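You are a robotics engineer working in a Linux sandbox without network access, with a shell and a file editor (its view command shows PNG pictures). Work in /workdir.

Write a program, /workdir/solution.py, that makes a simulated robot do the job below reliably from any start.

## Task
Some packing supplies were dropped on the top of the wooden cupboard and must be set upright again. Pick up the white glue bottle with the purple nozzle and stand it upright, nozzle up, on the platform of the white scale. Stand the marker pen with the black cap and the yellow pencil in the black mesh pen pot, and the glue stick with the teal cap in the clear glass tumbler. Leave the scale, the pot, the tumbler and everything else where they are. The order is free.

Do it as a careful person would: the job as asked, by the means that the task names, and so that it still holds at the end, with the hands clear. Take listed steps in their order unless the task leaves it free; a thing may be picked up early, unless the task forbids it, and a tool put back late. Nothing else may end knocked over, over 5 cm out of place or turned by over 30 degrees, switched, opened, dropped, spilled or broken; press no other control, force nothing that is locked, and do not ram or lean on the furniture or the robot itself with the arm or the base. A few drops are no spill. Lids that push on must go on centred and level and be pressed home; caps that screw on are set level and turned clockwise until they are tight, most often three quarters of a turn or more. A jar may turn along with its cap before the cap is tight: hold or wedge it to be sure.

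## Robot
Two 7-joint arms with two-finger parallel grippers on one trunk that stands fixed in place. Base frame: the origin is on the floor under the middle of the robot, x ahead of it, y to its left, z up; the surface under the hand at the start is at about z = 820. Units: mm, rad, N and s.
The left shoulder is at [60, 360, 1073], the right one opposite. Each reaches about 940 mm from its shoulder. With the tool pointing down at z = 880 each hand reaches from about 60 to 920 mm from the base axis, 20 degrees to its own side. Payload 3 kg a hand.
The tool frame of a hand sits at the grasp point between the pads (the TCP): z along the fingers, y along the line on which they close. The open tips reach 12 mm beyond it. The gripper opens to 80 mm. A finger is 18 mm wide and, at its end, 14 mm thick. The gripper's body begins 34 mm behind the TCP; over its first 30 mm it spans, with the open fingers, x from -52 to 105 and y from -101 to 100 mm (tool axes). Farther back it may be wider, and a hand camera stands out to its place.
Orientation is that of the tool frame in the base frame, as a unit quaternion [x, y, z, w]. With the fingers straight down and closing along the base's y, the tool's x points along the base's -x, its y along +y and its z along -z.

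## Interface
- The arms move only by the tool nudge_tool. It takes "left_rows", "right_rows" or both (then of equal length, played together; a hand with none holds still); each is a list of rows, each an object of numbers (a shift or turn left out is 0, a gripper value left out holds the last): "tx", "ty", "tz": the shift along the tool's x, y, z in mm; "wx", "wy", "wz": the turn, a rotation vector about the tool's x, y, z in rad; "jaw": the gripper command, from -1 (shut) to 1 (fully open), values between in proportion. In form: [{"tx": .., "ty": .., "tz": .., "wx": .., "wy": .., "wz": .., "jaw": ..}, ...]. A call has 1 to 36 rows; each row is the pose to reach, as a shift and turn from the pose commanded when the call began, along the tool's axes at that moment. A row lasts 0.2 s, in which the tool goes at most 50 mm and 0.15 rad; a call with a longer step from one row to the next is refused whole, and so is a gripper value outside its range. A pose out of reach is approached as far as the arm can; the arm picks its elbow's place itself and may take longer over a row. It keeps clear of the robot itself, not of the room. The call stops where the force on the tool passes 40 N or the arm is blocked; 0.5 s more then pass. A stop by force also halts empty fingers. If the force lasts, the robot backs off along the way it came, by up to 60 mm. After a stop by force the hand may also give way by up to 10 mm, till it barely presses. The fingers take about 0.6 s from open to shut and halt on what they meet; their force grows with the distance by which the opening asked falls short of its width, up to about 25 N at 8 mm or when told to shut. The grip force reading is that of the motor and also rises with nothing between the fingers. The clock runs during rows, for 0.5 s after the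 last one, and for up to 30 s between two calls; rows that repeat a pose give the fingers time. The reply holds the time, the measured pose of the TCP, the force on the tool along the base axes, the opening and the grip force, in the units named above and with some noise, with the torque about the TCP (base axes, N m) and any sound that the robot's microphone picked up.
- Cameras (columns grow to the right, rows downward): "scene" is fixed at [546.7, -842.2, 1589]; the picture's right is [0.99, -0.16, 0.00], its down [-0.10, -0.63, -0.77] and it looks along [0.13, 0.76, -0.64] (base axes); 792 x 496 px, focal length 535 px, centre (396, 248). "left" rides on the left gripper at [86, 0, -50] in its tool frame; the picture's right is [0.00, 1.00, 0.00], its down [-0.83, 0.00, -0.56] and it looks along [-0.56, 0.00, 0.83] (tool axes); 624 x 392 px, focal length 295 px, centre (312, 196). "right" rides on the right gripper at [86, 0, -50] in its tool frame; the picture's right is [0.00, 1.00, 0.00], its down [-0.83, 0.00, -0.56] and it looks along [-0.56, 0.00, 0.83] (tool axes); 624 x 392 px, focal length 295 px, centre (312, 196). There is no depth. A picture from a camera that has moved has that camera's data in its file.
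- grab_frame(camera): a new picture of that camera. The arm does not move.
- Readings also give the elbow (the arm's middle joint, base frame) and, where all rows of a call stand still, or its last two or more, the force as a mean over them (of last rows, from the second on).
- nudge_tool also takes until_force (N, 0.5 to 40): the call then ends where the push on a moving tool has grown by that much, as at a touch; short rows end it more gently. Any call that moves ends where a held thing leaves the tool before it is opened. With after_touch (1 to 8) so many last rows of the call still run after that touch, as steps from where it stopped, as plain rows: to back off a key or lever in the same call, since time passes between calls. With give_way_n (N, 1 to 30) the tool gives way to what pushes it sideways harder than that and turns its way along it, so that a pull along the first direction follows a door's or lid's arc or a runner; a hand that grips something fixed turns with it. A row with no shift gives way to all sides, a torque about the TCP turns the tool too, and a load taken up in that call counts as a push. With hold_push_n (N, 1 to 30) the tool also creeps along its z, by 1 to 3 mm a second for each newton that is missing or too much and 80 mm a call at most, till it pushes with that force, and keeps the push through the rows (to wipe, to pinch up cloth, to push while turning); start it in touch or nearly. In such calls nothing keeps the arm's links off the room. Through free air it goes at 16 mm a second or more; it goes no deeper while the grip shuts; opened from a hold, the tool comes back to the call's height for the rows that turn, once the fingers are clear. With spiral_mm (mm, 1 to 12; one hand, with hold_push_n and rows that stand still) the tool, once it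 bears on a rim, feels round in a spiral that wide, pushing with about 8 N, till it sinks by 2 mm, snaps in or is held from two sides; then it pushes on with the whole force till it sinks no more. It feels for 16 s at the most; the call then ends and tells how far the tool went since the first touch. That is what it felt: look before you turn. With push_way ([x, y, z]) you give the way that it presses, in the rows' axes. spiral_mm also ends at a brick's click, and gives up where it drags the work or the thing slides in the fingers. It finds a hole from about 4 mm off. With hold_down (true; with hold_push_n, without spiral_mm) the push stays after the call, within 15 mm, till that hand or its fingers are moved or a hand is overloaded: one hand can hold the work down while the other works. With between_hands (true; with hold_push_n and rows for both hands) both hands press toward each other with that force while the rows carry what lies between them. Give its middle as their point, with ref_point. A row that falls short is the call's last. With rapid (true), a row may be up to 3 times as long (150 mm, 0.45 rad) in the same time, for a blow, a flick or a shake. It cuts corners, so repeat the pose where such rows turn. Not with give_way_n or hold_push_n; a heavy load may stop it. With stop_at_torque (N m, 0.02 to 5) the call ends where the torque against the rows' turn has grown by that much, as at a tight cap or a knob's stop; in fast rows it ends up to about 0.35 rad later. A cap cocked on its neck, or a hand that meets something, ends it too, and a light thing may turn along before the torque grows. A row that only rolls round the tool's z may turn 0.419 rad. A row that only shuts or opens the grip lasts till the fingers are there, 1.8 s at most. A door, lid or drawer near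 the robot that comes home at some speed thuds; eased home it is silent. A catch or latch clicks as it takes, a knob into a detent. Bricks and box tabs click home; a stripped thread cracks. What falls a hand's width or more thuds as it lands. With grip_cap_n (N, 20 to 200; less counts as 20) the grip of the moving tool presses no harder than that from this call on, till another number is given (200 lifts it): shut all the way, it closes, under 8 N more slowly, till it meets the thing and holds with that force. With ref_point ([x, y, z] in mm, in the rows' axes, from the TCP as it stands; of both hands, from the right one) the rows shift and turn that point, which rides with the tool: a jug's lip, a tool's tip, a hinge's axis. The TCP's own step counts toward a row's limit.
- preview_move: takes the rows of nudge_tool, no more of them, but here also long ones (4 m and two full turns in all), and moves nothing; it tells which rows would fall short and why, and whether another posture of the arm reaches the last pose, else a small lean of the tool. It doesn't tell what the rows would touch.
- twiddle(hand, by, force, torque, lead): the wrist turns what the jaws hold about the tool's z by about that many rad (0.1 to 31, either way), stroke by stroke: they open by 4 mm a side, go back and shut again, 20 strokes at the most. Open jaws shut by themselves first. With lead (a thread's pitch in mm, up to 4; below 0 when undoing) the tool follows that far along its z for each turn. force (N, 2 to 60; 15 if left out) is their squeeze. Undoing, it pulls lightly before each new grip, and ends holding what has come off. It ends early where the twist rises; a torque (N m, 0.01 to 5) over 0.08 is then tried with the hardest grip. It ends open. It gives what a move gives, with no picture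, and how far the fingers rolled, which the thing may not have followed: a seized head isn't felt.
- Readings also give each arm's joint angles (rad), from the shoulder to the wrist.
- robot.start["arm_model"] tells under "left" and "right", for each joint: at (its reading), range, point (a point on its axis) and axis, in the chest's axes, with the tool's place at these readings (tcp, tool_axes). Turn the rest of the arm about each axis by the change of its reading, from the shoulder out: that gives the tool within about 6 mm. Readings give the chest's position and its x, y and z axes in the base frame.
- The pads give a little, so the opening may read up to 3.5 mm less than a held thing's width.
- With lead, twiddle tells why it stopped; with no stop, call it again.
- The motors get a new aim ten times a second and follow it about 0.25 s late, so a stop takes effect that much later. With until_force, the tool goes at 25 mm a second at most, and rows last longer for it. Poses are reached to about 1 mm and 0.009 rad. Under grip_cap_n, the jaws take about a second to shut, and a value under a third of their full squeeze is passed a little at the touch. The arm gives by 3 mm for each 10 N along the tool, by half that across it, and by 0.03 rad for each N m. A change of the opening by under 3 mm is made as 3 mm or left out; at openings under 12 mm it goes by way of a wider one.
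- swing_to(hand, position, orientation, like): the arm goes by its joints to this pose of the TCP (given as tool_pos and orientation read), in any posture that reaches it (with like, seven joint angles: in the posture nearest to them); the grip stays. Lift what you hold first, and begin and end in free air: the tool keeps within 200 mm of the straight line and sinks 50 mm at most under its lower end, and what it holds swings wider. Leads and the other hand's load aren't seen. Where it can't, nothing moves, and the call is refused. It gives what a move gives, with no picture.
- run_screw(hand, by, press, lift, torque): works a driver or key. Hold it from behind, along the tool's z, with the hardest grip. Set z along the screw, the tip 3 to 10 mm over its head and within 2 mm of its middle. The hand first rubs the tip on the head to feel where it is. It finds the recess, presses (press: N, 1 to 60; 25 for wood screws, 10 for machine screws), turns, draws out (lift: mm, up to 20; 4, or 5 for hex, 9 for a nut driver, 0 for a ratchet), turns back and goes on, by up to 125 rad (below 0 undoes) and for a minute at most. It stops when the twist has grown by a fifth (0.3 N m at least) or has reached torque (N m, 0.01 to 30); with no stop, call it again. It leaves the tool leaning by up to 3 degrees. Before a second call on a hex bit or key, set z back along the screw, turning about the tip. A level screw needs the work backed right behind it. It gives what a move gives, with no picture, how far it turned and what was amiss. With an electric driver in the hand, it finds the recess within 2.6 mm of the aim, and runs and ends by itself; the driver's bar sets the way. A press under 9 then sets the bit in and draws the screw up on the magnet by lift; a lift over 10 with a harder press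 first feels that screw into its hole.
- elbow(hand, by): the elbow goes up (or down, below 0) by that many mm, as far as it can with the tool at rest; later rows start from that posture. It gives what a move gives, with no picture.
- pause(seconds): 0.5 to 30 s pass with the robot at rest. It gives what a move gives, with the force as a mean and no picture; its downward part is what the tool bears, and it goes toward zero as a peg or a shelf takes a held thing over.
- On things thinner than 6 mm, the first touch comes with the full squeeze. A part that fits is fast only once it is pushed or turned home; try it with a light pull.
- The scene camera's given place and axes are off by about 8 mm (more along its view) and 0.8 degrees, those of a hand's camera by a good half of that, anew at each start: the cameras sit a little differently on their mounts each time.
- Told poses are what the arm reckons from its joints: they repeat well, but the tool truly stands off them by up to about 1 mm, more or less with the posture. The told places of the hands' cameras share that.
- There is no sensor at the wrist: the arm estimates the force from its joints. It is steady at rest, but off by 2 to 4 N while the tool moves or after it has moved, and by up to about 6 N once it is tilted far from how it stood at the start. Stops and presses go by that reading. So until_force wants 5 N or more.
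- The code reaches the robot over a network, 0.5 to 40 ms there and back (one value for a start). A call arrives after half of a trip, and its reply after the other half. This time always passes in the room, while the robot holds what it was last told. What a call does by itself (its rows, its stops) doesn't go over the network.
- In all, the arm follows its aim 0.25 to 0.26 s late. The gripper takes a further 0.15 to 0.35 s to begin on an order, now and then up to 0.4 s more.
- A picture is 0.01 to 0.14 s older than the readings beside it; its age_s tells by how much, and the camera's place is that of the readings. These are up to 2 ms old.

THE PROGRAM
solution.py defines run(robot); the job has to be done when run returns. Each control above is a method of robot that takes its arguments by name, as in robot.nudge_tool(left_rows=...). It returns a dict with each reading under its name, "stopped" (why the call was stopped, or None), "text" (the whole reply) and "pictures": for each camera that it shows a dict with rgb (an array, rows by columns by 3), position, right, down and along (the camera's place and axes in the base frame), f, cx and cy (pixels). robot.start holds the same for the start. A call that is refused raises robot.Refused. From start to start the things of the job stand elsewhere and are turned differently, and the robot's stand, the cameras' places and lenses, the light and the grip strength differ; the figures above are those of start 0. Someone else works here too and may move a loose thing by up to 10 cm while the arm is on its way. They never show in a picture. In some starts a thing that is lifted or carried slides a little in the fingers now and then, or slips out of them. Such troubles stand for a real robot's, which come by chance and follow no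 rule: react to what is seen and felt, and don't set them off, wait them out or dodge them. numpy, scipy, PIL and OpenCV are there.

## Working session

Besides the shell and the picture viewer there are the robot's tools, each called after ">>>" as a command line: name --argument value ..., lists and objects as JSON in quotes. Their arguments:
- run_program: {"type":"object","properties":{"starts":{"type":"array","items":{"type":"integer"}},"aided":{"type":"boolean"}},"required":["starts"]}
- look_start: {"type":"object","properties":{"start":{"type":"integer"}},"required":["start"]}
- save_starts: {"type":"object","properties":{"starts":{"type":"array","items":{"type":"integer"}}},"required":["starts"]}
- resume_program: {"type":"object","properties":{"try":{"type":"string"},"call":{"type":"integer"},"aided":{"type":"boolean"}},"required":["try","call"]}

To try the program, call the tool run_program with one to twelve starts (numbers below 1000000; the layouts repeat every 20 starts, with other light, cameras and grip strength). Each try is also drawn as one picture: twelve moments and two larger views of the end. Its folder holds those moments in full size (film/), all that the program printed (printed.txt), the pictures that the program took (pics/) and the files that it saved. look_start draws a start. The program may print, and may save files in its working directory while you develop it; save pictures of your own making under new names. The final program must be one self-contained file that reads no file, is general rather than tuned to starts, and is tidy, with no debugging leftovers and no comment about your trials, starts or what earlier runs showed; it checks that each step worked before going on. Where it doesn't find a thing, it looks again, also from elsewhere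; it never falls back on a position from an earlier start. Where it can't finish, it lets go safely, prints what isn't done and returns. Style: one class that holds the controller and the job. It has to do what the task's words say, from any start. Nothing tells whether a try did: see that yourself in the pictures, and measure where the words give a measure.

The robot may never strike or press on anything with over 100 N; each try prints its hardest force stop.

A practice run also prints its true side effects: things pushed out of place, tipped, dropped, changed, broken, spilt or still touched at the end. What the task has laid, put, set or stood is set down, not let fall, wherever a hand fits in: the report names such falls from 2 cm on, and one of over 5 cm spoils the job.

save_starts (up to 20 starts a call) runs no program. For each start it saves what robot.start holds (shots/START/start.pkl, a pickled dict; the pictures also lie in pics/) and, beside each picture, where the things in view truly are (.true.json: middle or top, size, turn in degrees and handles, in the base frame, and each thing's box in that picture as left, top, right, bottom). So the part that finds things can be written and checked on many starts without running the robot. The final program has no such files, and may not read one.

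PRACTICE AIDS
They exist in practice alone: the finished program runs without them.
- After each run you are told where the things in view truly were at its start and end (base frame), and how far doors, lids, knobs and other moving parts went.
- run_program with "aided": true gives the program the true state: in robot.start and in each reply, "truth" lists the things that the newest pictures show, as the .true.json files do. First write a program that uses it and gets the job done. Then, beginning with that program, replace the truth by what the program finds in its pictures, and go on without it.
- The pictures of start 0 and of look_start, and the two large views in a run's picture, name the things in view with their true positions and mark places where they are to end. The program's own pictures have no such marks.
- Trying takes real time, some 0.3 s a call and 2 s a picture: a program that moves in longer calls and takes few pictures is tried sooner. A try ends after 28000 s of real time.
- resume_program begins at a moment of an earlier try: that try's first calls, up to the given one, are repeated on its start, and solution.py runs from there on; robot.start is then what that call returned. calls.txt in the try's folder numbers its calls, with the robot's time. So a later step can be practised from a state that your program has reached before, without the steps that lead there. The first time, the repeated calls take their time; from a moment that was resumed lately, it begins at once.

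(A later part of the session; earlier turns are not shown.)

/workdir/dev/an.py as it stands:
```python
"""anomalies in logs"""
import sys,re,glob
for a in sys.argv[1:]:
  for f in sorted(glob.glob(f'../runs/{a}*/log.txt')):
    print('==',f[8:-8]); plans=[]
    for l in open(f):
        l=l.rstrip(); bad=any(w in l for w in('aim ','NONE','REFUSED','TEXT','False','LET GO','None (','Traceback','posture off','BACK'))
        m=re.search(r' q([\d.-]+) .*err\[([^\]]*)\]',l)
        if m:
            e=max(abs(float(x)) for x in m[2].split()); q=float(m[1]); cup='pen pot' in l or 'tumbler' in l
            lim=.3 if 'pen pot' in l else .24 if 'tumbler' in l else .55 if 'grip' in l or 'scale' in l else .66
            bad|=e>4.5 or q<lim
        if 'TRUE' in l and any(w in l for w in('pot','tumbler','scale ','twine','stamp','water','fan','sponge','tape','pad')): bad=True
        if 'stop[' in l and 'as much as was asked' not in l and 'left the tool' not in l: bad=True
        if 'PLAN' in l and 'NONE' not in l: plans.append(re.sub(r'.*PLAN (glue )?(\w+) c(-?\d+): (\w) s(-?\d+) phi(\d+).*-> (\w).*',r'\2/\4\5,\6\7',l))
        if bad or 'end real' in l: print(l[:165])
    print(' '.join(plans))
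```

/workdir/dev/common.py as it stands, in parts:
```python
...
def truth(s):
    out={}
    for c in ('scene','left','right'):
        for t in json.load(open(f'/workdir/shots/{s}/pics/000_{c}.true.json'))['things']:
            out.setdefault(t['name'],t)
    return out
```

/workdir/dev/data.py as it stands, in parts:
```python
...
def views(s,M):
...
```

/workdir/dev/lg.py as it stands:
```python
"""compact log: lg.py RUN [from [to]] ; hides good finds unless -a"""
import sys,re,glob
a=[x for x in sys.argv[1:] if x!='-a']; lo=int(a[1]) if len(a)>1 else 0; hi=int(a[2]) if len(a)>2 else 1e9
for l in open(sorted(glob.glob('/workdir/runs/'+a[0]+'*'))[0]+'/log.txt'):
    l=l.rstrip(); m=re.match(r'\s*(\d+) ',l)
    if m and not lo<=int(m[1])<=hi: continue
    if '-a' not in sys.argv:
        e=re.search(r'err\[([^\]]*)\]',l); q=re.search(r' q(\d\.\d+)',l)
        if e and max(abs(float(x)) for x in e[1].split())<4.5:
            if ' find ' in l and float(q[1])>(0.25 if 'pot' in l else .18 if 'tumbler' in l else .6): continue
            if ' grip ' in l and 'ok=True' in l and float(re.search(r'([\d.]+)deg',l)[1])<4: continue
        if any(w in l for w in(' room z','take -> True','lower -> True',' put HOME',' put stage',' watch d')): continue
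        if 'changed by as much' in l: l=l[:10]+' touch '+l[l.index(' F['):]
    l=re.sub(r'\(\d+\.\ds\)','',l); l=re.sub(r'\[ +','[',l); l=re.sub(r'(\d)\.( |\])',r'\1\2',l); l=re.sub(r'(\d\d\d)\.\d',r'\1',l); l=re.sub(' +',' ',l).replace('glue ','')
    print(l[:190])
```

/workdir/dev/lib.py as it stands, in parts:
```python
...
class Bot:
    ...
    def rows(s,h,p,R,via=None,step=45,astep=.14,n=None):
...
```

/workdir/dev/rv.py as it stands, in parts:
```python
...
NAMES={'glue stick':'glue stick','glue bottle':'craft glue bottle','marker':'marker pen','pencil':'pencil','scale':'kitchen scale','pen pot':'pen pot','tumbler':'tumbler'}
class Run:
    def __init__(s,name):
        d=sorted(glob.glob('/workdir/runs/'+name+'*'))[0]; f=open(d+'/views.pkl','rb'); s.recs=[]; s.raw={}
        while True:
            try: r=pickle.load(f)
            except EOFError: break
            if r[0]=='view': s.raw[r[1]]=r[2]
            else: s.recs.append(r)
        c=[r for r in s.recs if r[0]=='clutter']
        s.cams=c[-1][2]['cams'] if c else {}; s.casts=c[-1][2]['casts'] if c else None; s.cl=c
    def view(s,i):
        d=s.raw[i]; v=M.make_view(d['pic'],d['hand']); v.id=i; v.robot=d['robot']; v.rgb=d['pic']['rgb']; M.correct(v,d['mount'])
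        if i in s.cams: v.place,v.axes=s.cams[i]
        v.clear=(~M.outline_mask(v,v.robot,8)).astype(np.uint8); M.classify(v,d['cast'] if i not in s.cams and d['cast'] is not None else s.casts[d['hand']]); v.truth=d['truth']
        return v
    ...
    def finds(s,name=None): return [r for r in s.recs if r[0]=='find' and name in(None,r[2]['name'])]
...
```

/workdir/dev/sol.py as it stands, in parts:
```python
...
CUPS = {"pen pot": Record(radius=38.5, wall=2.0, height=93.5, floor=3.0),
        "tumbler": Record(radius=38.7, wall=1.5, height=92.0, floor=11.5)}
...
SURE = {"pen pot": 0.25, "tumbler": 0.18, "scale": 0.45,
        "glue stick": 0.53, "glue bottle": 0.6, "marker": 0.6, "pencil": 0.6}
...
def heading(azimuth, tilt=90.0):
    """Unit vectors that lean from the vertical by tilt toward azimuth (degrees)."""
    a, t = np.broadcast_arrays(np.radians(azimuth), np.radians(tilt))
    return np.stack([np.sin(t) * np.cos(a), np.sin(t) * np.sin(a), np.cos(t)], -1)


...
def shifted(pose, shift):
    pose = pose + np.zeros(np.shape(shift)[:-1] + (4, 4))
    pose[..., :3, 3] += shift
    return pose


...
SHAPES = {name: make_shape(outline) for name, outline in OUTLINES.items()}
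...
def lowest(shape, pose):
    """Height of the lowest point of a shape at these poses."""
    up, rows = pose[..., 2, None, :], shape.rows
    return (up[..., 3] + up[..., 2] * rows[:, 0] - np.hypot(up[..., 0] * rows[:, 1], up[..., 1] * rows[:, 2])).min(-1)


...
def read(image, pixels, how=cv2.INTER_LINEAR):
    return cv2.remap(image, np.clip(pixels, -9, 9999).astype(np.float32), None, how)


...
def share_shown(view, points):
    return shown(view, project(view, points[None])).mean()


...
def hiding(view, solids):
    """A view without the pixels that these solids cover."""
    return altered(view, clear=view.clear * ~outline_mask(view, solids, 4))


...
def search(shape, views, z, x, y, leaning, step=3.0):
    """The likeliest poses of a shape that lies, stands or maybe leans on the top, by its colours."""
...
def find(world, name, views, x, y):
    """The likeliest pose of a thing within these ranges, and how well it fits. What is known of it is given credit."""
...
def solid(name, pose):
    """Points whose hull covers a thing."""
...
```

```bash
cd /workdir/dev; cat p1b_scene.py; sed -n 318,370p p1_vision.py
```

```text
def find_scale(views, z, x, y, step=2.5):
    """The pose of the scale, its x axis pointing from the display to the pan, and how well it fits."""
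    grid = level_grid(z + SCALE.height, step, (x[0] - 150, x[1] + 150), (y[0] - 150, y[1] + 150))
    white = np.subtract(*level_map(views, [WHITE, WOOD], grid))
    cells = np.moveaxis(np.mgrid[-60:61, -60:61], 0, -1) * step

    def match(angle):
        inset = (SCALE.half - np.abs(cells @ turn(np.radians(angle) * UP)[:2, :2])).min(-1)
        kernel = np.clip(inset / step, -1, 1) * ramp(inset, -14, -10) * np.where(inset > 12, 0.15, 1)
        score = cv2.filter2D(white, -1, kernel / np.abs(kernel).sum(), borderType=cv2.BORDER_CONSTANT)
        return score.max(), angle, peaks(score, 1, 1)[0]

    rough = max(match(angle) for angle in range(0, 180, 6))[1]
    score, angle, (r, c) = max(match(rough + change) for change in range(-3, 4))
    pose = frame(np.r_[grid[r, c, :2], z], UP, heading(angle))
    deck = moved(pose, level_grid(SCALE.height, 5, (-85, 86), (-60, 61)))
    detail = np.abs(np.diff(level_map(views, [LIGHT], deck)[0], axis=1))
    return frame(pose[:3, 3], UP, pose[:3, 0] * np.sign(detail[:4].sum() - detail[-4:].sum() + 1e-9)), score


def floor_under(world, pose):
    """The height of what a thing in this pose would rest on."""
    for name, base in world.poses.items():
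        off = (pose[:3, 3] - base[:3, 3]) @ base[:3, :2]
        if name in CUPS and length(off) < CUPS[name].radius and pose[2, 3] < world.z + CUPS[name].height:
            return world.z + CUPS[name].floor
        if name == "scale" and (np.abs(off) < SCALE.half).all():
            return world.z + SCALE.height
    return world.z


def on_pan(world, scale, spins):
    """Poses of the bottle standing in the middle of the scale's pan."""
    poses = frame(scale[:3, 3] + SCALE.pan_shift * scale[:3, 0], UP, heading(spins))
    return resting(SHAPES["glue bottle"], poses, world.z + SCALE.height)


def home_poses(world, name):
    """Poses in which a thing may have come to rest at its home."""
    shape, home, ways = SHAPES[name], world.poses[HOMES[name]], np.arange(0, 360, 30)
    if HOMES[name] == "scale":
        return list(on_pan(world, home, ways[:6]))
    if HOMES[name] == "tumbler":
        return [resting(shape, home, world.z + CUPS["tumbler"].floor)]
    foot, axes = home[:3, 3] - (35 - half_width(shape, -shape.half)) * heading(ways), heading(ways, 30)
    return list(resting(shape, frame(foot + shape.half * axes, axes, UP), world.z + CUPS["pen pot"].floor))


def guess_poses(world, name, views, x, y):
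    """Poses from which to fit a thing within these ranges."""
    shape, wide, middle = SHAPES[name], SHAPES[name].half + 10, np.array([np.mean(x), np.mean(y), world.z])
    x, y = (x[0] - wide, x[1] + wide), (y[0] - wide, y[1] + wide)
    guesses = search(shape, views, world.z, x, y, shows_depth(views, middle))
    if name == "pencil":
        guesses += [shifted(guess, -13 * guess[:3, 2]) @ np.diag([1, -1, -1, 1]) for guess in guesses[:3]]
    if not shape.round:
        guesses += [guess @ frame(np.zeros(3), UP, heading(roll)) for guess in guesses[:2] for roll in (45, 90, 135)]
    home = world.poses.get(HOMES[name])
    return guesses + (home_poses(world, name) if home is not None and length(home[:3, 3] - middle) < 130 else [])


def in_a_wall(world, shape, pose):
    """Whether a shape that lies in this pose would pass through the wall of a cup."""
    spine = moved(pose, np.outer(np.linspace(-0.9, 0.9, 40), shape.half * UP))
    spine = spine[spine[:, 2] < world.z + 50, :2]
    gaps = [length(spine - world.poses[cup][:2, 3]) - CUPS[cup].radius for cup in CUPS.keys() & world.poses.keys()]
    return tilt_of(pose[:3, 2]) > 60 and (np.abs(gaps) < 2).any()


def find(world, name, views, x, y):
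    """The likeliest pose of a thing within these ranges, and how well it fits. What is known of it is given credit."""
    known = world.poses.get(name)
    if name == "scale":
        pose, quality = find_scale(views, world.z, x, y)
        about_face = known is not None and pose[:3, 0] @ known[:3, 0] < -0.8
        return pose @ np.diag([-1, -1, 1, 1]) if about_face else pose, quality
    if name in CUPS:
        return find_cup(name, views, world.z, x, y, world.poses)

    def best(guesses, expected):
        fits = [settle(SHAPES[name], guess, views, floor_under(world, guess), expected) for guess in guesses]
        fits = [(pose, quality - 0.3 * in_a_wall(world, SHAPES[name], pose)) for pose, quality in fits]
        return max(fits, key=lambda fitted: fitted[1])

    found = best(guess_poses(world, name, views, x, y), False)
    if known is not None:
        pose, quality = best([known] + (home_poses(world, name) if is_home(world, name) else []), True)
        if quality > found[1] - 0.05:
            return pose, quality + 0.12
    return found


def solid(name, pose):
    """Points whose hull covers a thing."""
    if name in SHAPES:
        return moved(pose, SHAPES[name].points[:, ::2].reshape(-1, 3))
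    if name in CUPS:
        ring = heading(np.arange(0, 360, 15)) * (CUPS[name].radius + 2)
        return moved(pose, np.vstack([ring, ring + (CUPS[name].height + 4) * UP]))
    return moved(pose, np.stack(combinations((-1, 1), (-1, 1), (0, 1)), -1) * np.r_[SCALE.half, SCALE.height])


def is_home(world, name, pose=None):
    """Whether a thing stands where it belongs, as it was last found or in the given pose."""
    pose, home = world.poses.get(name) if pose is None else pose, world.poses.get(HOMES[name])
    if pose is None or home is None:
        return False
    tilt, low = tilt_of(pose[:3, 2]), lowest(SHAPES[name], pose) - world.z
    if HOMES[name] in CUPS:
        foot = pose[:3, 3] - np.sign(pose[2, 2]) * SHAPES[name].half * pose[:3, 2]
        inside = length((foot - home[:3, 3])[:2]) < CUPS[HOMES[name]].radius + 6
        return inside and min(tilt, 180 - tilt) < 50 and low < 35
    off = (pose[:3, 3] - home[:3, 3]) @ home[:3, :2] - (SCALE.pan_shift, 0)
    return tilt < 10 and np.abs(off).max() < SCALE.pan_half - 33 and abs(low - SCALE.height) < 12


# ---------------------------------------------------------------- the cupboard and its clutter

def find_top(views, z, step=2.0):
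    """The ranges of x and y that the cupboard's top covers."""
    grid = level_grid(z, step)
    wood, light = level_map(views, [WOOD, LIGHT], grid)
    xs, ys = grid[:, 0, 0].astype(float), grid[0, :, 1].astype(float)
    middle = np.abs(ys) < 400
    back = xs[np.flatnonzero(np.percentile(wood[:, middle], 75, axis=1) > 0.5)[-1]]
    edge = np.abs(np.median(light[3:, middle] - light[:-3, middle], axis=1))
    front = xs[2 + np.argmax(edge * (xs[3:] > back - 550) * (xs[3:] < back - 350))]
    across = ys[np.percentile(wood[(xs > back - 200) & (xs < back)], 75, axis=0) > 0.5]
    return (front, back), (across[0], across[-1])


def agreement(views, z):
    """Over a level grid: how well the views agree on the pattern there (1 at best)."""
    grid, total, power, count = level_grid(z, 3.0), 0, 0, 0
    for view in views:
        there = covered(altered(view, clear=view.clear * (1 - view.known)), grid, 1.5)[..., None].astype(np.float32)
        tones = draped(view, tones_of(view, [LIGHT, RED, BLUE]), grid)
        fine, broad = (cv2.GaussianBlur(tones * there, (0, 0), blur)
                       / (cv2.GaussianBlur(there, (0, 0), blur)[..., None] + 1e-3) for blur in (0.7, 2))
        pattern = (fine - broad) * there
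        total, power, count = total + pattern, power + pattern ** 2, count + there
    shared, whole = (cv2.GaussianBlur(a.sum(-1), (0, 0), 7) for a in (total ** 2 - power, power * (count - 1)))
    return shared / (whole + 1e-6)


def find_flat(views, z):
    """Over a level grid: where a pattern lies flat on the top, as on paper or in a shadow."""
    level, *higher = (agreement(views, z + height) for height in (0.5, 12, 28))
    return (level > np.maximum(np.max(higher, 0) + 0.15, 0.4)).astype(np.uint8)


def nearby_median(value, sure):
    """At each pixel the median of value nearby, taken from the sure pixels."""
    filled = np.where(sure > 0.5, value, nearby_mean(value, sure))
    low, span = filled.min(), np.ptp(filled) / 255 + 1e-6
    return cv2.medianBlur(((filled - low) / span).astype(np.uint8), 71) * span + low


def backdrop(view, world, flat):
    """For each pixel of a view: 1 where it shows the bare top or wall, -1 where it shows a strange thing, else 0."""
    spot = on_level(view, np.moveaxis(np.indices(view.clear.shape)[::-1], 0, -1), world.z)
    x, y = spot[..., 0], spot[..., 1]
    inset = np.minimum(world.x[1] - x, np.minimum(y - world.y[0], world.y[1] - y))
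    on_top, on_wall = (x > world.x[0]) & (inset > 8), (x > world.x[0]) & (inset < -8)
    light, red, blue = cv2.split(cv2.GaussianBlur(tones_of(view, [LIGHT, RED, BLUE]), (0, 0), 1.0))
    sure = view.clear * on_top * ramp(tones_of(view, WOOD), 0.7, 1)
    odd = (red - blue < 0.78 * nearby_median(red - blue, sure)) | (blue < -0.55)
    detail = np.abs(light - cv2.GaussianBlur(light, (0, 0), 2))
    odd |= (light > nearby_median(light, sure) + 0.2) | (detail > 0.045)
    odd &= read(flat, (spot[..., 1::-1] - (ROOM_Y[0], ROOM_X[0])) / 3, cv2.INTER_NEAREST) == 0
    rough = (detail > 0.02) & (inset < -25)
    sure = (view.clear * on_wall * ~rough * (np.hypot(red + 0.065, blue) < 0.1)).astype(np.float32)
    rough |= np.hypot(red - nearby_mean(red, sure, 3), blue - nearby_mean(blue, sure, 3)) > 0.06
    thing = cv2.medianBlur(((on_top & odd | on_wall & rough) * view.clear).astype(np.uint8), 3)
    strange = cv2.morphologyEx(thing * (1 - view.known), cv2.MORPH_CLOSE, np.ones((13, 13), np.uint8))
    holes, _ = ndimage.label(strange == 0)
    strange |= np.bincount(holes.ravel())[holes] < 3000
    return (view.clear * (x > world.x[0]) * (1.0 - 2 * strange - thing * view.known * (1 - strange))).astype(np.float32)


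def count_votes(views, world, flat):
    """For each cell over the top: how many views show the bare top or wall along it, and how many a strange thing."""
    grids = [level_grid(world.z + height, CELL) for height in np.arange(CELL / 2, ROOM_HEIGHT, CELL)]
    votes = 0
    for view in views:
        image = backdrop(view, world, flat)
        said = np.stack([draped(view, image, grid, cv2.INTER_NEAREST) for grid in grids], -1)
        votes = votes + np.array([said > 0, said < 0], np.uint8)
    return votes


def carve(free, taken, back):
    """The cells that may hold a strange thing: views show one along them, and next to none shows none."""
    behind = np.arange(*ROOM_X, CELL) - back
    held = (taken >= 2) & (free <= taken // 4) & (behind < 10)[:, None, None]
    labels, _ = ndimage.label(ndimage.binary_opening(held, np.ones((2, 2, 2))))
    rooted = np.zeros(labels.max() + 1, bool)
    rooted[labels[:, :, :4]] = True
    rooted[labels[behind > 0]] = True
    held = (rooted | (np.bincount(labels.ravel()) > 600))[labels] & (labels > 0)
    for k in range(1, held.shape[2]):
        held[..., k] |= held[..., k - 1] & (free[..., k] == 0)
    return held


def distances(cells):
    """How far each cell lies from the nearest of these."""
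    level = np.array([cv2.distanceTransform(1 - layer, cv2.DIST_L2, cv2.DIST_MASK_PRECISE)
                      for layer in np.moveaxis(cells, -1, 0).astype(np.uint8, order="C")])
    level, heights = np.minimum(level, 999) ** 2, np.arange(len(level), dtype=np.float32)[:, None, None]
    return CELL * np.sqrt(np.stack([(level + (heights - height) ** 2).min(0) for height in heights], -1))
    over = light - nearby_mean(light, wood * view.clear)
    layers = (grey * ramp(over, -0.05, 0.3), grey * ramp(over, 0.1, -0.25),
              ramp(blue, 0.12, 0.35) * ramp(red, 0, 0.12), ramp(red, -0.17, -0.4) * ramp(np.abs(blue), 0.25, 0.12),
              ramp(blue + 0.5 * red, -0.3, -0.6) * ramp(red, -0.15, -0.02), wood, 0 * wood, grey, light, red, blue)
    view.tones = np.stack([np.rint(layer * TONE_UNIT).astype(np.int16) for layer in layers], -1)


def tones_of(view, which):
    return view.tones.take(which, -1) / TONE_UNIT


# ---------------------------------------------------------------- camera calibration

def summit(before, peak, after):
    """Where between three samples their parabola has its top."""
    return 0.5 * (before - after) / np.minimum(before - 2 * peak + after, -1e-9)


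def match_top(views, z, reach, step=1.25, half=13):
    """Pairs of pixels in two views that show the same spot of the top."""
    grid, maps = level_grid(z, step), []
    for view in views:
        light = draped(view, logarithm(view).mean(2), grid, cv2.INTER_CUBIC)
        grain = cv2.GaussianBlur(light, (0, 0), 0.8) - cv2.GaussianBlur(light, (0, 0), 4)
        valid = cv2.erode(covered(view, grid, 1.3), np.ones((2 * half + 9,) * 2, np.uint8), borderValue=0)
        maps.append((grain.astype(np.float16), valid))
    which, pixels, wide = [], [], half + reach
    for i, (grain, valid) in enumerate(maps):
        spots = cv2.goodFeaturesToTrack(grain.astype(np.float32), 70, 1e-4, 18, mask=valid, blockSize=half)
        for c, r in [] if spots is None else spots[:, 0].astype(int):
            if min(r, c, grain.shape[0] - r - 1, grain.shape[1] - c - 1) < wide:
                continue
            patch = grain[r - half:r + half + 1, c - half:c + half + 1].astype(np.float32)
            for j, (other, there) in enumerate(maps):
                if j == i or not there[r, c]:
                    continue
                window = other[r - wide:r + wide + 1, c - wide:c + wide + 1].astype(np.float32)
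                match = cv2.matchTemplate(window, patch, cv2.TM_CCOEFF_NORMED)
                _, best, _, (u, v) = cv2.minMaxLoc(match)
                if best > 0.7 and 0 < u < 2 * reach and 0 < v < 2 * reach:
                    down, right = v + summit(*match[v - 1:v + 2, u]), u + summit(*match[v, u - 1:u + 2])
                    shift = np.array([down - reach, right - reach, 0])
                    which.append((i, j))
                    pixels.append((project(views[i], grid[r, c]), project(views[j], grid[r, c] + step * shift)))
    return np.array(which, int).reshape(-1, 2), np.array(pixels).reshape(-1, 2, 2)


def calibrate(views, z):
    """How each camera sits on its mount and how high the top is, found by making the views agree."""
    spread = np.r_[([4.0] * 3 + [0.008] * 3) * 2, ([0.6] * 3 + [0.002] * 3) * len(views), 10.0]
    mix = np.zeros((len(views), 7, len(spread)))
    mix[:, 6, -1] = 1
    for i, view in enumerate(views):
```

```bash
cd /workdir/dev; python an.py 017 | cut -c1-170 | head -120
```

```text
== 017_start120
 77  140s BACK OFF RuntimeError: the glue stick slipped out of the fingers
 99  181s    TEXT heard: thud
 99  181s    swing posture off 0.88
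 99  181s BACK OFF RuntimeError: the glue stick slipped out of the fingers
105  187s PLAN glue stick c4: NONE (3.0s)
122  214s PLAN glue stick c4: NONE (2.8s)
138  236s PLAN glue stick c4: NONE (3.7s)
138  236s PLAN glue stick c-3: NONE (3.5s)
149  264s    TRUE rubber stamp moved [ 1. -7.  0.] to [777.0, 43.0, 859.0] tilt 0
149  266s BACK OFF RuntimeError: the left hand did not get there: stopped in row 5 (left hand): the force on the tool changed by as much as was asked; the commanded 
151  269s PLAN glue stick c4: NONE (2.6s)
151  269s PLAN glue stick c-3: NONE (3.0s)
161  289s    TRUE rubber stamp moved [ 2. -3.  0.] to [780.0, 40.0, 859.0] tilt 0
161  291s BACK OFF RuntimeError: the left hand did not get there: stopped in row 5 (left hand): the force on the tool changed by as much as was asked; the commanded 
163  294s PLAN glue stick c4: NONE (3.4s)
163  294s PLAN glue stick c-3: NONE (2.2s)
209  386s  grip v[56, 57] ok=True q0.50 moved[ 0.3 -0.1 -0.3] 1.5deg tilt2 err[0.1 0.4 0.2] tt0 w24.7 (0.7s)
215  398s  grip v[58, 59] ok=True q0.47 moved[-0.  -0.2 -0. ] 0.0deg tilt0 err[ 0.7 -0.1 -0.1] tt2 w24.7 (0.1s)
215  398s  find tumbler v[59] q0.17 [ 780.5 -358.   820.6] t0 err[1.5 0. ] tt0 (0.1s)
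234  437s    TRUE tumbler moved [1. 3. 0.] to [780.0, -355.0, 866.0] tilt 0
236  442s    REFUSED swing_to it found no way there; nothing moved {'hand': 'right', 'position': [714.8499967714257, 251.03493499341346, 1050.0636212604606], 'like':
242  452s  grip v[64, 65] ok=True q0.68 moved[11.3  8.3 18.2] 15.5deg tilt15 err[-1.5 -3.1 16. ] tt27 w29.0 (0.5s)
242  452s  find scale v[65] q0.49 [695.5 252.  820.6] t0 err[-0.5  2. ] tt0 (0.2s)
284  523s  find scale v[77] q0.42 [695.5 252.  820.6] t0 err[-0.5  2. ] tt0 (0.3s)
303  559s BACK OFF RuntimeError: the marker slipped out of the fingers
393  725s  grip v[102, 103] ok=True q0.49 moved[  2.2  -1.1 -18.1] 1.2deg tilt7 err[  1.2   1.1 -18. ] tt84 w5.5 (0.5s)
399  739s  grip v[104, 105] ok=True q0.30 moved[0. 0. 0.] 0.0deg tilt8 err[  0.1   1.3 -16.2] tt83 w5.5 (0.1s)
434  785s end real 2602s cpu 198 rss 284
stick/l22,30s stick/l22,30s stick/l22,77s stick/l22,45s stick/l40,57s stick/l40,77s stick/r33,0H bottle/r54,90H bottle/r0,45H marker/l40,77s marker/l40,77s marker/r46,65H
== 017_start123
 59  110s  grip v[19, 20] ok=True q0.47 moved[-0.3  0.8 -1.4] 0.9deg tilt1 err[0.6 1.7 0.1] tt1 w24.4 (0.4s)
 65  118s  grip v[21, 22] ok=True q0.49 moved[ 0.  -0.5 -0.4] 0.6deg tilt1 err[ 0.4  0.9 -0.1] tt2 w24.4 (0.3s)
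 89  157s  find tumbler v[27] q0.20 [ 959.8 -263.   821. ] t0 err[-0.2  2. ] tt0 (0.0s)
109  191s  find glue bottle v[34] q0.59 [ 721.5 -347.1  842. ] t90 err[  -8.5 -123.1    1. ] tt90 (0.5s)
118  199s  take -> False w79.9 F[-1.4, -1.7, -0.5]
171  296s  grip v[50, 51] ok=True q0.51 moved[-0.   0.7 -0.9] 0.2deg tilt0 err[-0.6  0.3 -2.5] tt0 w62.5 (0.9s)
227  401s  find pen pot v[64] q0.26 [ 863.5 -151.8  821. ] t0 err[1.5 1.2] tt0 (0.1s)
233  413s  find pen pot v[66] q0.19 [ 861.  -150.5  821. ] t0 err[-1.   2.5] tt0 (0.1s)
254  453s    REFUSED swing_to it found no way there; nothing moved {'hand': 'right', 'position': [823.4424009088798, -91.75848223337789, 1143.1962860195058], 'like':
267  473s  find pen pot v[74] q0.21 [ 863.5 -151.8  821. ] t0 err[1.5 1.2] tt0 (0.1s)
296  517s end real 1731s cpu 129 rss 289
stick/l22,30s stick/r40,45H bottle/r-40,105s bottle/r-30,90s bottle/l-20,77H marker/l32,90s marker/r46,65H pencil/r55,65H
== 017_start125
 54  104s    REFUSED swing_to it found no way there; nothing moved {'hand': 'left', 'position': [754.7070126851395, 84.82546239263047, 960.7229587683607], 'like': [0
 55  104s    REFUSED swing_to it found no way there; nothing moved {'hand': 'left', 'position': [841.335206866345, 93.50707999919257, 1040.794494176941], 'like': [0.
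 62  117s  grip v[19, 20] ok=True q0.40 moved[-0.5  1.9 -0.5] 0.5deg tilt1 err[-0.3  1.6 -0.1] tt1 w24.0 (0.4s)
 68  126s  grip v[21, 22] ok=True q0.34 moved[0. 0. 0.] 0.0deg tilt0 err[ 0.3  1.  -0.3] tt1 w24.0 (0.6s)
121  220s    TRUE pen pot moved [69. 36.  0.] to [905.0, -310.0, 869.0] tilt 0
245  445s  find pen pot v[69] q0.20 [ 906.  -308.   820.2] t0 err[1. 2.] tt0 (0.1s)
275  492s end real 1665s cpu 127 rss 287
stick/l22,45s stick/r40,45H bottle/r-30,77H bottle/r-30,77H marker/l32,90s marker/r46,65H pencil/r38,65H
== 017_start126
 50   95s  find glue stick v[18] q1.04 [617.4 598.6 868.2] t0 err[0.4 4.6 0.2] tt0 (0.4s)
 80  144s  find glue stick v[26] q0.52 [643.8  71.8 831.9] t90 err[-21.2  -3.2 -37.1] tt3 (0.3s)
 87  152s  take -> False w50.0 F[-0.3, -1.4, -0.7]
 96  170s  find glue stick v[30] q0.52 [643.8  71.5 831.9] t90 err[-21.2  -3.5 -37.1] tt3 (0.3s)
103  178s  take -> False w50.0 F[0.5, -1.7, 0.2]
117  206s    TEXT heard: thud
117  206s    swing posture off 0.31
117  206s BACK OFF RuntimeError: the glue stick slipped out of the fingers
123  212s  find glue stick v[35, 36] q0.51 [ 663.2 -153.9  872.5] t14 err[  6.2 -32.9  39.5] tt90 (0.8s)
160  283s  find tumbler v[45] q0.15 [ 928.5 -388.   819.7] t0 err[0.5 4. ] tt0 (0.1s)
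195  336s  find glue bottle v[57] q0.44 [ 647.1 -365.9  840.7] t90 err[ 13.1 -61.9  -0.3] tt90 (0.9s)
201  342s  take -> False w80.0 F[0.5, -0.5, -2.3]
213  366s BACK OFF RuntimeError: the glue bottle slipped out of the fingers
234  404s    REFUSED swing_to it found no way there; nothing moved {'hand': 'right', 'position': [713.7736304593268, 251.96004092599992, 975.2339437553641], 'like': 
246  423s  find scale v[68] q0.48 [698.5 254.5 819.7] t0 err[2.5 4.5] tt0 (0.2s)
313  552s    swing posture off 0.33
313  552s BACK OFF RuntimeError: the marker slipped out of the fingers
323  568s  find marker v[89] q0.95 [730.8 -33.7 828.3] t90 err[-1.2  2.3 -4.7] tt159 (0.6s)
327  576s  find marker v[90] q1.04 [730.5 -34.6 828.3] t90 err[-1.5  1.4 -4.7] tt159 (0.5s)
370  655s  grip v[99, 100] ok=True q0.50 moved[ 0.8 -0.5  0.1] 0.3deg tilt8 err[-0.6  1.3 -0.3] tt93 w5.9 (0.3s)
372  659s BACK OFF RuntimeError: the pencil slipped out of the fingers
399  700s end real 2229s cpu 175 rss 287
stick/l22,30s stick/r40,45H stick/r40,45H stick/r40,45H stick/r40,45H stick/r40,45H bottle/r0,65H bottle/r0,65H bottle/r-20,77H bottle/r-20,77H marker/l56,90s marker/l46,
== 017_start128
198  358s  find pen pot v[56] q0.10 [ 838.  -221.8  820.1] t0 err[-2.   6.2] tt0 (0.1s)
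204  370s  find pen pot v[58] q0.14 [ 838.  -223.   820.1] t0 err[-2.  5.] tt0 (0.1s)
230  419s  find pen pot v[64] q0.20 [ 843.  -226.8  820.1] t0 err[3.  1.2] tt0 (0.1s)
236  429s  find pen pot v[66] q0.17 [ 844.2 -226.8  820.1] t0 err[4.2 1.2] tt0 (0.1s)
263  468s end real 1577s cpu 124 rss 287
stick/l40,45H bottle/r-60,105s bottle/r-60,105s bottle/l-20,77H marker/l32,90s marker/r46,65H pencil/r55,65H
== 017_start129
 89  164s  grip v[27, 28] ok=True q0.53 moved[-0.9  0.5  4.9] 2.2deg tilt2 err[ 1.7 -0.6  5.2] tt2 w23.5 (0.3s)
183  338s  find pen pot v[52] q0.23 [ 765.5 -164.2  821.2] t0 err[ 0.5 -0.2] tt0 (0.1s)
189  350s  find pen pot v[54] q0.13 [ 759.2 -168.   821.2] t0 err[-5.8 -4. ] tt0 (0.0s)
214  396s  find pen pot v[60] q0.24 [ 764.2 -164.2  821.2] t0 err[-0.8 -0.2] tt0 (0.1s)
220  407s  find pen pot v[62] q0.19 [ 764.2 -165.5  821.2] t0 err[-0.8 -1.5] tt0 (0.1s)
247  451s end real 1510s cpu 117 rss 287
stick/l40,45s stick/r40,45H bottle/r-20,105s bottle/l-20,77H marker/l46,65H pencil/l38,65H
== 017_start131
 92  175s  find scale v[28] q0.72 [696.  342.5 821.3] t0 err[ 0.  -7.5] tt0 (0.2s)
 98  185s  grip v[29, 30] ok=True q0.57 moved[-0.   0.5 -6.2] 1.4deg tilt2 err[-0.1 -0.3 -5.5] tt0 w63.0 (0.7s)
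 98  185s  find scale v[30] q0.63 [696.  340.  821.3] t0 err[  0. -10.] tt0 (0.2s)
106  202s    swing posture off 0.18
160  295s  grip v[45, 46] ok=True q0.73 moved[-1.1 -1.6  0.7] 4.2deg tilt86 err[-1.9 -5.3 -1.1] tt2 w16.0 (0.1s)
184  338s  find pen pot v[51] q0.20 [ 837.2 -226.2  821.3] t0 err[-0.8 -0.2] tt0 (0.2s)
190  349s  find pen pot v[53] q0.23 [ 838.5 -226.2  821.3] t0 err[ 0.5 -0.2] tt0 (0.1s)
210  385s BACK OFF RuntimeError: the pencil slipped out of the fingers
240  445s  find pen pot v[63] q0.26 [ 838.5 -226.2  821.3] t0 err[ 0.5 -0.2] tt0 (0.2s)
246  455s  find pen pot v[65] q0.18 [ 838.5 -226.2  821.3] t0 err[ 0.5 -0.2] tt0 (0.1s)
273  499s end real 1698s cpu 126 rss 286
bottle/r0,45s bottle/l0,45H stick/l40,30H marker/l-35,65s marker/r46,57H pencil/r38,65H pencil/r38,65H
== 017_start132
 90  168s  grip v[27, 28] ok=True q0.54 moved[-0.6  1.3  1.2] 0.6deg tilt0 err[1.3 0.2 1.8] tt0 w24.6 (0.3s)
126  231s  grip v[37, 38] ok=True q0.51 moved[ 0.  -0.5 -0.4] 0.2deg tilt0 err[ 0.2 -0.   0.2] tt0 w24.9 (0.1s)
126  231s  find tumbler v[38] q0.10 [ 725.5 -360.5  821.1] t0 err[-1.5 -0.5] tt0 (0.1s)
181  327s  find pen pot v[51] q0.14 [ 861.8 -183.   821.1] t0 err[-3.2  4. ] tt0 (0.0s)
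187  338s  find pen pot v[53] q0.15 [ 863.  -183.   821.1] t0 err[-2.  4.] tt0 (0.1s)
213  386s  find pen pot v[59] q0.19 [ 864.2 -184.2  821.1] t0 err[-0.8  2.8] tt0 (0.1s)
219  397s  find pen pot v[61, 62] q0.12 [ 865.5 -185.5  821.1] t0 err[0.5 1.5] tt0 (0.1s)
246  442s end real 1529s cpu 122 rss 286
bottle/r54,45H stick/l22,30s stick/r33,0H marker/l32,90s marker/r46,65H pencil/r38,57H
== 017_start134
 40   52s  find scale v17 q0.78 [691.  247.  821.7] t0 err[-5. -3.] tt0 (1.7s)
 40   52s  find glue stick v17 q0.47 [954.2 373.7 870.2] t0 err[-11.8  -0.3   2.2] tt0 (15.3s)
 40   52s  find marker v17 q0.65 [616.3 504.  824.8] t93 err[-3.7 -3.  -4.2] tt0 (37.2s)
 46   87s PLAN glue stick c4: NONE (7.1s)
111  197s  grip v[34, 35] ok=True q0.52 moved[ 0.1  1.7 -1.4] 0.2deg tilt0 err[0.2 0.6 0.1] tt0 w25.0 (0.6s)
```

```bash
cd /workdir/dev; cat > t22.py <<'EOF'
"""check_home views: would a moved home be noticed?"""
from rv import *
import os
rng=np.random.default_rng(0); rows=[]
for run in sys.argv[1:]:
  for d in sorted(glob.glob('/workdir/runs/'+run+'*')):
    if not os.path.exists(d+'/views.pkl'): continue
    R=Run(os.path.basename(d))
    for r in R.finds():
        D=r[2]; n=D['name']
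        if n in M.SHAPES or not D['held'] or len(D['ids'])>2: continue
        V=[M.hiding(R.view(i),[M.solid(*D['held'])]) for i in D['ids']]; W=D['world']; t=V[-1].truth.get(NAMES[n])
        k=W.poses[n]; low=M.lowest(M.SHAPES[D['held'][0]],D['held'][1])-W.z<30
        P,q=M.find(W,n,V,D['x'],D['y']); e=np.linalg.norm((P-k)[:2,3]); old=new=right=0
        for far in (20,45,70,100):
            s=M.heading(rng.uniform(0,360))*far; W.poses[n]=M.shifted(k,s); pl=W.poses[n][:3,3]
            Q,qq=M.find(W,n,V,*np.add.outer(pl[:2],(-115,115))); off=np.linalg.norm(Q[:3,3]-pl)>12
            old+=off and qq>M.SURE[n]; new+=off; right+=np.linalg.norm((Q-P)[:2,3])<8
        rows.append((n,low,q,e,old,new,right))
        if e>8 or new<4: print(os.path.basename(d),r[1],n,'low' if low else 'high',D['ids'],f'q{q:.2f} e{e:.0f} old{old} new{new} right{right}',flush=True)
for n in M.CUPS.keys()|{'scale'}:
    for low in (False,True):
        a=np.array([r[2:] for r in rows if r[0]==n and r[1]==low],float)
        if len(a): print(n,'low' if low else 'high',len(a),'q pct',np.percentile(a[:,0],[0,10,50]).round(2).tolist(),'false alarms',(a[:,1]>12).sum(),'noticed old/new/right',(a[:,2:].mean(0)/4).round(2).tolist())
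EOF
timeout 550 python t22.py 015 017 2>&1 | tail -50
```

```text
015_start60 110 tumbler low [35] q0.17 e23 old1 new4 right3
015_start68 238 pen pot high [64] q0.18 e7 old0 new3 right4
015_start68 276 pen pot low [74] q0.17 e2 old0 new3 right3
015_start70 126 tumbler low [38] q0.12 e0 old0 new3 right1
015_start72 186 pen pot low [53] q0.18 e2 old0 new3 right3
015_start76 124 tumbler low [39] q0.15 e42 old0 new3 right4
017_start125 197 pen pot high [56] q0.55 e80 old4 new4 right4
017_start125 200 pen pot high [56, 58] q0.53 e81 old4 new4 right4
017_start128 198 pen pot high [56] q0.10 e7 old0 new3 right3
017_start131 98 scale low [30] q0.63 e10 old4 new4 right4
017_start132 187 pen pot low [53] q0.15 e5 old0 new3 right3
017_start134 117 tumbler low [37] q0.16 e88 old0 new4 right4
017_start134 322 pen pot low [89] q0.19 e5 old0 new3 right3
017_start136 247 pen pot low [71] q0.20 e3 old0 new3 right3
017_start139 93 tumbler low [30] q0.17 e35 old2 new4 right0
pen pot high 50 q pct [0.1, 0.18, 0.27] false alarms 2 noticed old/new/right [0.61, 0.99, 0.96]
pen pot low 38 q pct [0.12, 0.15, 0.19] false alarms 0 noticed old/new/right [0.2, 0.97, 0.94]
scale high 8 q pct [0.49, 0.5, 0.6] false alarms 0 noticed old/new/right [1.0, 1.0, 1.0]
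scale low 5 q pct [0.42, 0.44, 0.63] false alarms 0 noticed old/new/right [0.8, 1.0, 1.0]
tumbler high 24 q pct [0.15, 0.19, 0.39] false alarms 0 noticed old/new/right [0.95, 1.0, 0.96]
tumbler low 13 q pct [0.1, 0.11, 0.16] false alarms 4 noticed old/new/right [0.21, 0.96, 0.65]
```

```bash
cd /workdir/runs; python - <<'EOF'
import glob,re,collections
C=collections.Counter()
for f in sorted(glob.glob('01[1-7]_*/log.txt')):
    L=open(f).read().split('\n'); home=False
    for i,l in enumerate(L):
        if ' put HOME' in l: home=True
        if ' put stage' in l: home=False
        if ' watch d' in l and home:
            nxt=' '.join(L[i+1:i+5]); 
            m=re.search(r'find (pen pot|tumbler|scale)',nxt)
            C[m[1] if m else 'none']+=1
            if not m: print(f,l,L[i+1][:100])
print(C)
EOF
grep -h "TRUE" 0*/log.txt | grep -E "pen pot|tumbler|scale " | head -30
```

```text
011_start5/log.txt 130  252s   watch d284 el33 side0.83 (7.4s) 133  253s  grip v[40, 41] ok=True q0.75 moved[ 0.  -0.6  0.8] 0.3deg tilt0 err[ 0.1 -0.7 -1.1] tt0 w
011_start5/log.txt 236  465s   watch d980 el19 side0.02 (0.1s) 239  466s  grip v[69, 70] ok=True q0.55 moved[-0.4 -1.7  1.8] 0.5deg tilt8 err[-1.1 -0.3  1.3] tt83 
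011_start8/log.txt 132  259s   watch d469 el43 side0.42 (8.2s) 135  260s  grip v[40, 41] ok=True q0.64 moved[ 0.3  0.1 -0.2] 0.5deg tilt0 err[ 0.3  0.8 -0.9] tt0 w
012_start42/log.txt 159  300s   watch d469 el44 side0.41 (4.6s) 162  301s  grip v[48, 49] ok=True q0.61 moved[ 0.4 -0.2  0.1] 0.1deg tilt0 err[ 0.  -0.3 -0.1] tt1 w
012_start43/log.txt 168  315s   watch d469 el44 side0.36 (7.2s) 171  316s  grip v[47, 48] ok=True q0.61 moved[-0.9 -0.9  1.2] 0.3deg tilt0 err[-1.4 -1.3 -0.3] tt0 w
012_start44/log.txt 167  314s   watch d468 el44 side0.41 (4.8s) 170  315s  grip v[47, 48] ok=True q0.62 moved[-0.9 -0.1 -0.1] 0.2deg tilt0 err[ 0.1  0.5 -2.5] tt0 w
014_start41/log.txt 120  226s   watch d285 el33 side0.76 (7.6s) 123  227s  grip v[37, 38] ok=True q0.72 moved[ 0.6  0.5 -2.3] 0.4deg tilt0 err[ 0.7 -0.2 -1.8] tt0 w
014_start52/log.txt  56  113s   watch d364 el32 side0.82 (7.0s)  59  114s  grip v[19, 20] ok=True q0.74 moved[0.5 0.1 0.8] 0.2deg tilt0 err[ 1.5 -1.   0.1] tt0 w29.
014_start54/log.txt 180  339s   watch d284 el33 side0.83 (9.1s) 183  340s  grip v[52, 53] ok=True q0.63 moved[ 0.7 -1.  -7.7] 3.5deg tilt4 err[ 1.1 -1.1 -0.7] tt3 w
014_start55/log.txt 226  431s   watch d473 el56 side0.40 (7.2s) 229  432s  grip v[65, 66] ok=True q0.51 moved[ 0.2 -0.5 -1.1] 0.5deg tilt1 err[ 0.7 -0.9  0.9] tt3 w
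014_start59/log.txt 171  328s   watch d284 el33 side0.64 (10.4s) 174  329s  grip v[47, 48] ok=True q0.66 moved[ 0.7 -0.1 -0.8] 0.9deg tilt1 err[ 0.7  1.  -0.8] tt0 w
015_start63/log.txt 147  283s   watch d469 el43 side0.36 (11.4s) 150  284s  grip v[43, 44] ok=True q0.32 moved[0. 0. 0.] 0.0deg tilt0 err[-0.8  2.1 12. ] tt3 w62.7 (
015_start63/log.txt 158  295s   watch d469 el43 side0.36 (2.3s) 161  296s  grip v[47, 48] ok=True q0.32 moved[0. 0. 0.] 0.0deg tilt0 err[-0.3  1.5 11.9] tt3 w62.7 (
015_start63/log.txt 169  306s   watch d469 el43 side0.36 (2.5s) 172  307s  grip v[51, 52] ok=True q0.31 moved[0. 0. 0.] 0.0deg tilt0 err[-0.2  1.5 11.8] tt3 w62.7 (
015_start65/log.txt 132  254s   watch d364 el32 side0.82 (6.9s) 135  255s  grip v[40, 41] ok=True q0.80 moved[ 1.7 -0.1  0.1] 0.6deg tilt1 err[ 0.3 -0.4 -1.4] tt1 w
015_start68/log.txt 153  293s   watch d469 el44 side0.51 (7.4s) 156  294s  grip v[44, 45] ok=True q0.68 moved[-0.2 -0.1  0.3] 0.1deg tilt0 err[-0.5 -0.9 -2.3] tt0 w
015_start69/log.txt 149  283s   watch d468 el44 side0.42 (7.4s) 152  284s  grip v[43, 44] ok=True q0.66 moved[0.6 0.4 0. ] 0.1deg tilt0 err[ 0.3 -1.7 -1.4] tt1 w62.
015_start70/log.txt  56  114s   watch d364 el32 side0.85 (4.8s)  59  115s  grip v[19, 20] ok=True q0.64 moved[-0.2  0.5  0.3] 0.1deg tilt0 err[-0.7 -0.5 -0.3] tt1 w
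015_start72/log.txt  56  112s   watch d363 el32 side0.80 (4.5s)  59  113s  grip v[19, 20] ok=True q0.64 moved[-0.1  0.2  0.4] 0.1deg tilt0 err[-0.9 -2.  -1.5] tt0 w
015_start73/log.txt 145  280s   watch d474 el56 side0.40 (8.0s) 148  281s  grip v[43, 44] ok=True q0.52 moved[-1.   0.7  1.8] 1.2deg tilt1 err[-0.5  0.2 -1.4] tt1 w
015_start74/log.txt 133  254s   watch d285 el33 side0.83 (5.8s) 136  255s  grip v[40, 41] ok=True q0.80 moved[ 3.   5.3 -2.8] 3.7deg tilt4 err[-0.2 -1.8 -1.6] tt5 w
015_start75/log.txt 147  286s   watch d368 el44 side0.71 (6.8s) 150  286s  grip v[43, 44] ok=True q0.62 moved[ 0.9 -0.   1.7] 1.6deg tilt2 err[-0.2  0.9 -0.6] tt2 w
015_start76/log.txt 191  338s   watch d373 el57 side0.52 (7.1s) 194  339s  grip v[57, 58] ok=True q0.68 moved[-0.5 -0.1  1.2] 1.0deg tilt1 err[-1.  -0.1 -1.4] tt0 w
017_start123/log.txt 162  286s   watch d469 el44 side0.36 (8.4s) 165  287s  grip v[48, 49] ok=True q0.60 moved[ 0.   0.6 -1.1] 0.3deg tilt1 err[-0.4  0.2 -1.6] tt0 w
017_start125/log.txt 134  251s   watch d284 el33 side0.83 (10.2s) 137  252s  grip v[40, 41] ok=True q0.77 moved[ 0.8  1.5 -0.4] 0.6deg tilt0 err[ 0.9  1.2 -0.7] tt1 w
017_start128/log.txt 132  244s   watch d468 el44 side0.42 (6.9s) 135  245s  grip v[40, 41] ok=True q0.73 moved[ 0.7  0.2 -2. ] 0.3deg tilt0 err[ 0.9  1.  -0.8] tt1 w
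017_start129/log.txt 147  281s   watch d468 el44 side0.42 (5.6s) 150  282s  grip v[43, 44] ok=True q0.90 moved[ 0.8  0.1 -1.2] 0.1deg tilt0 err[ 0.7 -0.3 -1.6] tt0 w
017_start132/log.txt  56  110s   watch d365 el32 side0.82 (8.2s)  59  111s  grip v[19, 20] ok=True q0.63 moved[0.9 0.8 0.3] 0.2deg tilt0 err[-0.6  0.7  0.7] tt1 w28.
017_start134/log.txt 168  308s   watch d369 el44 side0.71 (6.1s) 171  309s  grip v[50, 51] ok=True q0.71 moved[  8.2   1.2 -17.4] 5.7deg tilt6 err[-3.8  0.2 -0.6] tt
017_start135/log.txt 161  293s   watch d474 el56 side0.40 (10.0s) 164  294s  grip v[48, 49] ok=True q0.62 moved[ 0.1 -0.2  1.7] 0.9deg tilt1 err[0.3 0.5 0.2] tt0 w61.
017_start139/log.txt 160  288s   watch d284 el33 side0.82 (8.0s) 163  289s  grip v[48, 49] ok=True q0.65 moved[ 2.5 -6.6 -4.8] 5.8deg tilt6 err[-2.6  8.3  0.3] tt2 w
017_start139/log.txt 172  303s   watch d284 el33 side0.82 (2.6s) 175  304s  grip v[52, 53] ok=True q0.77 moved[-0.2  0.1 -0.1] 0.1deg tilt0 err[ 0.3  0.5 -0.2] tt1 w
Counter({'pen pot': 83, 'tumbler': 42, 'none': 32, 'scale': 17})
241  467s    TRUE pen pot moved [ 2. 15.  0.] to [838.0, -331.0, 869.0] tilt 0
236  432s    TRUE pen pot moved [ 2. -1.  0.] to [936.0, -251.0, 869.0] tilt 0
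234  437s    TRUE tumbler moved [1. 3. 0.] to [780.0, -355.0, 866.0] tilt 0
121  220s    TRUE pen pot moved [69. 36.  0.] to [905.0, -310.0, 869.0] tilt 0
```

```bash
cd /workdir/runs; grep -l "TRUE pen pot moved" 0*/log.txt; cd ../dev; python lg.py 017_start125 108 128 -a | cut -c1-170; for r in $(cd ../runs; grep -l "TRUE pen pot moved \[ 2. 15" 0*/log.txt | cut -d/ -f1); do python lg.py $r 225 262 -a | cut -c1-170; done
```

```text
011_start5/log.txt
012_start44/log.txt
017_start125/log.txt
118 206s PLAN bottle c4: r s-30 phi77 w65/80 g3.2 [t16 camv c10.8] @[770 -397 841] -> HOME r s-30 phi77 w65/80 g3.2 [t77 cam^ c20.6] @[764 202 925] 
121 220s TRUE pen pot moved [69 36 0] to [905, -310, 869] tilt 0
123 223s find bottle v[38] q1.07 [770 -397 841] t90 err[0.1 0.1 0.2] tt90 
127 230s find bottle v[39] q1.05 [770 -398 841] t90 err[0.4 -0.1 0.2] tt90 
228 444s find pencil v[68] q0.95 [768 -60 823] t90 err[1.6 1 -0.6] tt1 
231 451s stop[nudge_tool] hand): the force on the tool changed by as much as was asked; the commanded pose now lies on the row's line, as far along as the tool got F[1.1,
233 452s TRUE pencil moved [0 1 0] to [767, -60.0, 824] tilt 23
234 454s INHAND [-50 -0.8 22.7] w5.4 g38.2 z957
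234 460s take -> True w5.4 F[0.8, 0.6, -0.9]
234 460s put HOME r s55 phi77 w8/34 g1.0 [t69 cam^ c7.0] @[842 -342 907] 
236 465s aim left failed [842 -342 957]
236 465s watch d980 el19 side0.02 
239 466s grip v[69, 70] ok=True q0.55 moved[-0.4 -1.7 1.8] 0.5deg tilt8 err[-1.1 -0.3 1.3] tt83 w5.4 
239 466s put HOME r s53 phi77 w8/34 g0.0 [t69 cam^ c6.1] @[842 -342 907] 
241 467s TRUE pen pot moved [2 15 0] to [838, -331, 869] tilt 0
241 467s TRUE marker pen moved [3 16 -1] to [838, -323, 885] tilt 62
242 475s stop[nudge_tool] hand): the force on the tool changed by as much as was asked; the commanded pose now lies on the row's line, as far along as the tool got F[1.9,
245 476s grip v[71, 72] ok=True q0.03 moved[0 0 0] 0.0deg tilt8 err[-0.7 0 1.5] tt83 w5.4 
245 476s lower -> True dz2.6
246 476s TRUE pencil moved [6 -1 -14] to [849, -344, 895] tilt 55
253 485s find pencil v[73, 74, 75] q0.65 [854 -353 891] t24 err[5.7 -9.4 -3.2] tt55 
253 485s REVIEW
259 493s find tumbler v[76, 77] q0.83 [949 -389 819] t0 err[-0.2 0.8] tt0 
259 493s find stick v[76, 77] q0.82 [948 -387 879] t0 err[-0.2 0.1 -0.4] tt0 
```

```bash
cd /workdir/dev; cat > t23.py <<'EOF'
"""scale in the views taken while the bottle is held over it"""
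from rv import *
import os
for run in sys.argv[1:]:
  for d in sorted(glob.glob('/workdir/runs/'+run+'*')):
    if not os.path.exists(d+'/views.pkl'): continue
    R=Run(os.path.basename(d)); W=None; out=[]
    for r in R.recs:
        if 'world' in r[2]: W=r[2]['world']
        if r[0]!='grip' or r[2]['held'].name!='glue bottle': continue
        P=r[2]['tool']@np.linalg.inv(r[2]['held'].grasp.pose); k=W.poses['scale']
        if np.linalg.norm((P-k)[:2,3])>60: continue
        V=[M.hiding(R.view(i),[M.solid('glue bottle',P)]) for i in r[2]['ids']]; pl=k[:3,3]
        sh=[M.share_shown(v,M.solid('scale',k)) for v in V]
        Q,q=M.find(W,'scale',V,*np.add.outer(pl[:2],(-115,115)))
        out.append(f"{'L' if P[2,3]<950 else 'H'} sh{sh[0]:.1f},{sh[1]:.1f} q{q:.2f} e{np.linalg.norm(Q[:3,3]-pl):.0f}")
    print(os.path.basename(d),' | '.join(out),flush=True)
EOF
timeout 550 python t23.py 015 017 2>&1 | cut -c1-200
```

```text
015_start60 H sh0.6,0.8 q0.80 e2 | H sh0.8,0.5 q0.73 e0 | L sh0.8,0.5 q0.66 e0
015_start63 H sh0.0,0.2 q0.19 e32 | L sh0.0,0.5 q0.18 e6 | H sh0.0,0.2 q0.19 e32 | L sh0.0,0.5 q0.18 e6 | H sh0.0,0.2 q0.19 e32 | L sh0.0,0.5 q0.18 e6
015_start65 H sh0.5,0.0 q0.61 e2 | L sh0.5,0.0 q0.43 e2
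015_start68 H sh0.0,0.5 q0.32 e8 | L sh0.1,0.5 q0.30 e6
015_start69 H sh0.0,0.2 q0.26 e34 | L sh0.2,0.5 q0.29 e4
015_start70 H sh0.5,0.0 q0.59 e2 | L sh0.5,0.0 q0.56 e0
015_start71 H sh0.5,1.0 q0.84 e2 | L sh0.5,0.8 q0.83 e2
015_start72 H sh0.5,0.0 q0.60 e0 | L sh0.5,0.0 q0.59 e0
015_start73 H sh0.0,0.5 q0.26 e4 | L sh0.2,0.5 q0.29 e2
015_start74 H sh0.2,0.0 q0.53 e2 | L sh0.2,0.2 q0.40 e0
015_start75 H sh0.5,0.0 q0.58 e4 | L sh0.5,0.0 q0.44 e4
015_start76 H sh0.5,0.0 q0.37 e4 | L sh0.5,0.2 q0.32 e2
017_start120 H sh0.6,0.8 q0.82 e0 | H sh0.8,0.5 q0.71 e0 | L sh0.5,0.8 q0.67 e0
017_start123 H sh0.0,0.2 q0.17 e32 | L sh0.1,0.5 q0.21 e2
017_start125 H sh0.2,0.1 q0.57 e0 | L sh0.2,0.2 q0.41 e2
017_start126 H sh0.8,0.0 q0.58 e4 | L sh0.8,0.1 q0.48 e4
017_start128 H sh0.0,0.2 q0.26 e32 | L sh0.2,0.5 q0.27 e2
017_start129 H sh0.0,0.4 q0.27 e34 | L sh0.2,0.5 q0.29 e5
017_start131 H sh0.5,1.0 q0.78 e2 | L sh0.5,0.9 q0.76 e2
017_start132 H sh0.5,0.0 q0.65 e2 | L sh0.5,0.0 q0.63 e0
017_start134 H sh0.5,0.0 q0.53 e8 | L sh0.5,0.1 q0.45 e8
017_start135 H sh0.0,0.5 q0.25 e2 | L sh0.1,0.5 q0.29 e0
017_start136 H sh0.6,0.0 q0.50 e5 | L sh0.5,0.1 q0.37 e5
017_start139 H sh0.0,0.2 q0.51 e4 | L sh0.2,0.2 q0.41 e4 | H sh0.0,0.2 q0.54 e2 | L sh0.2,0.2 q0.48 e4
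```

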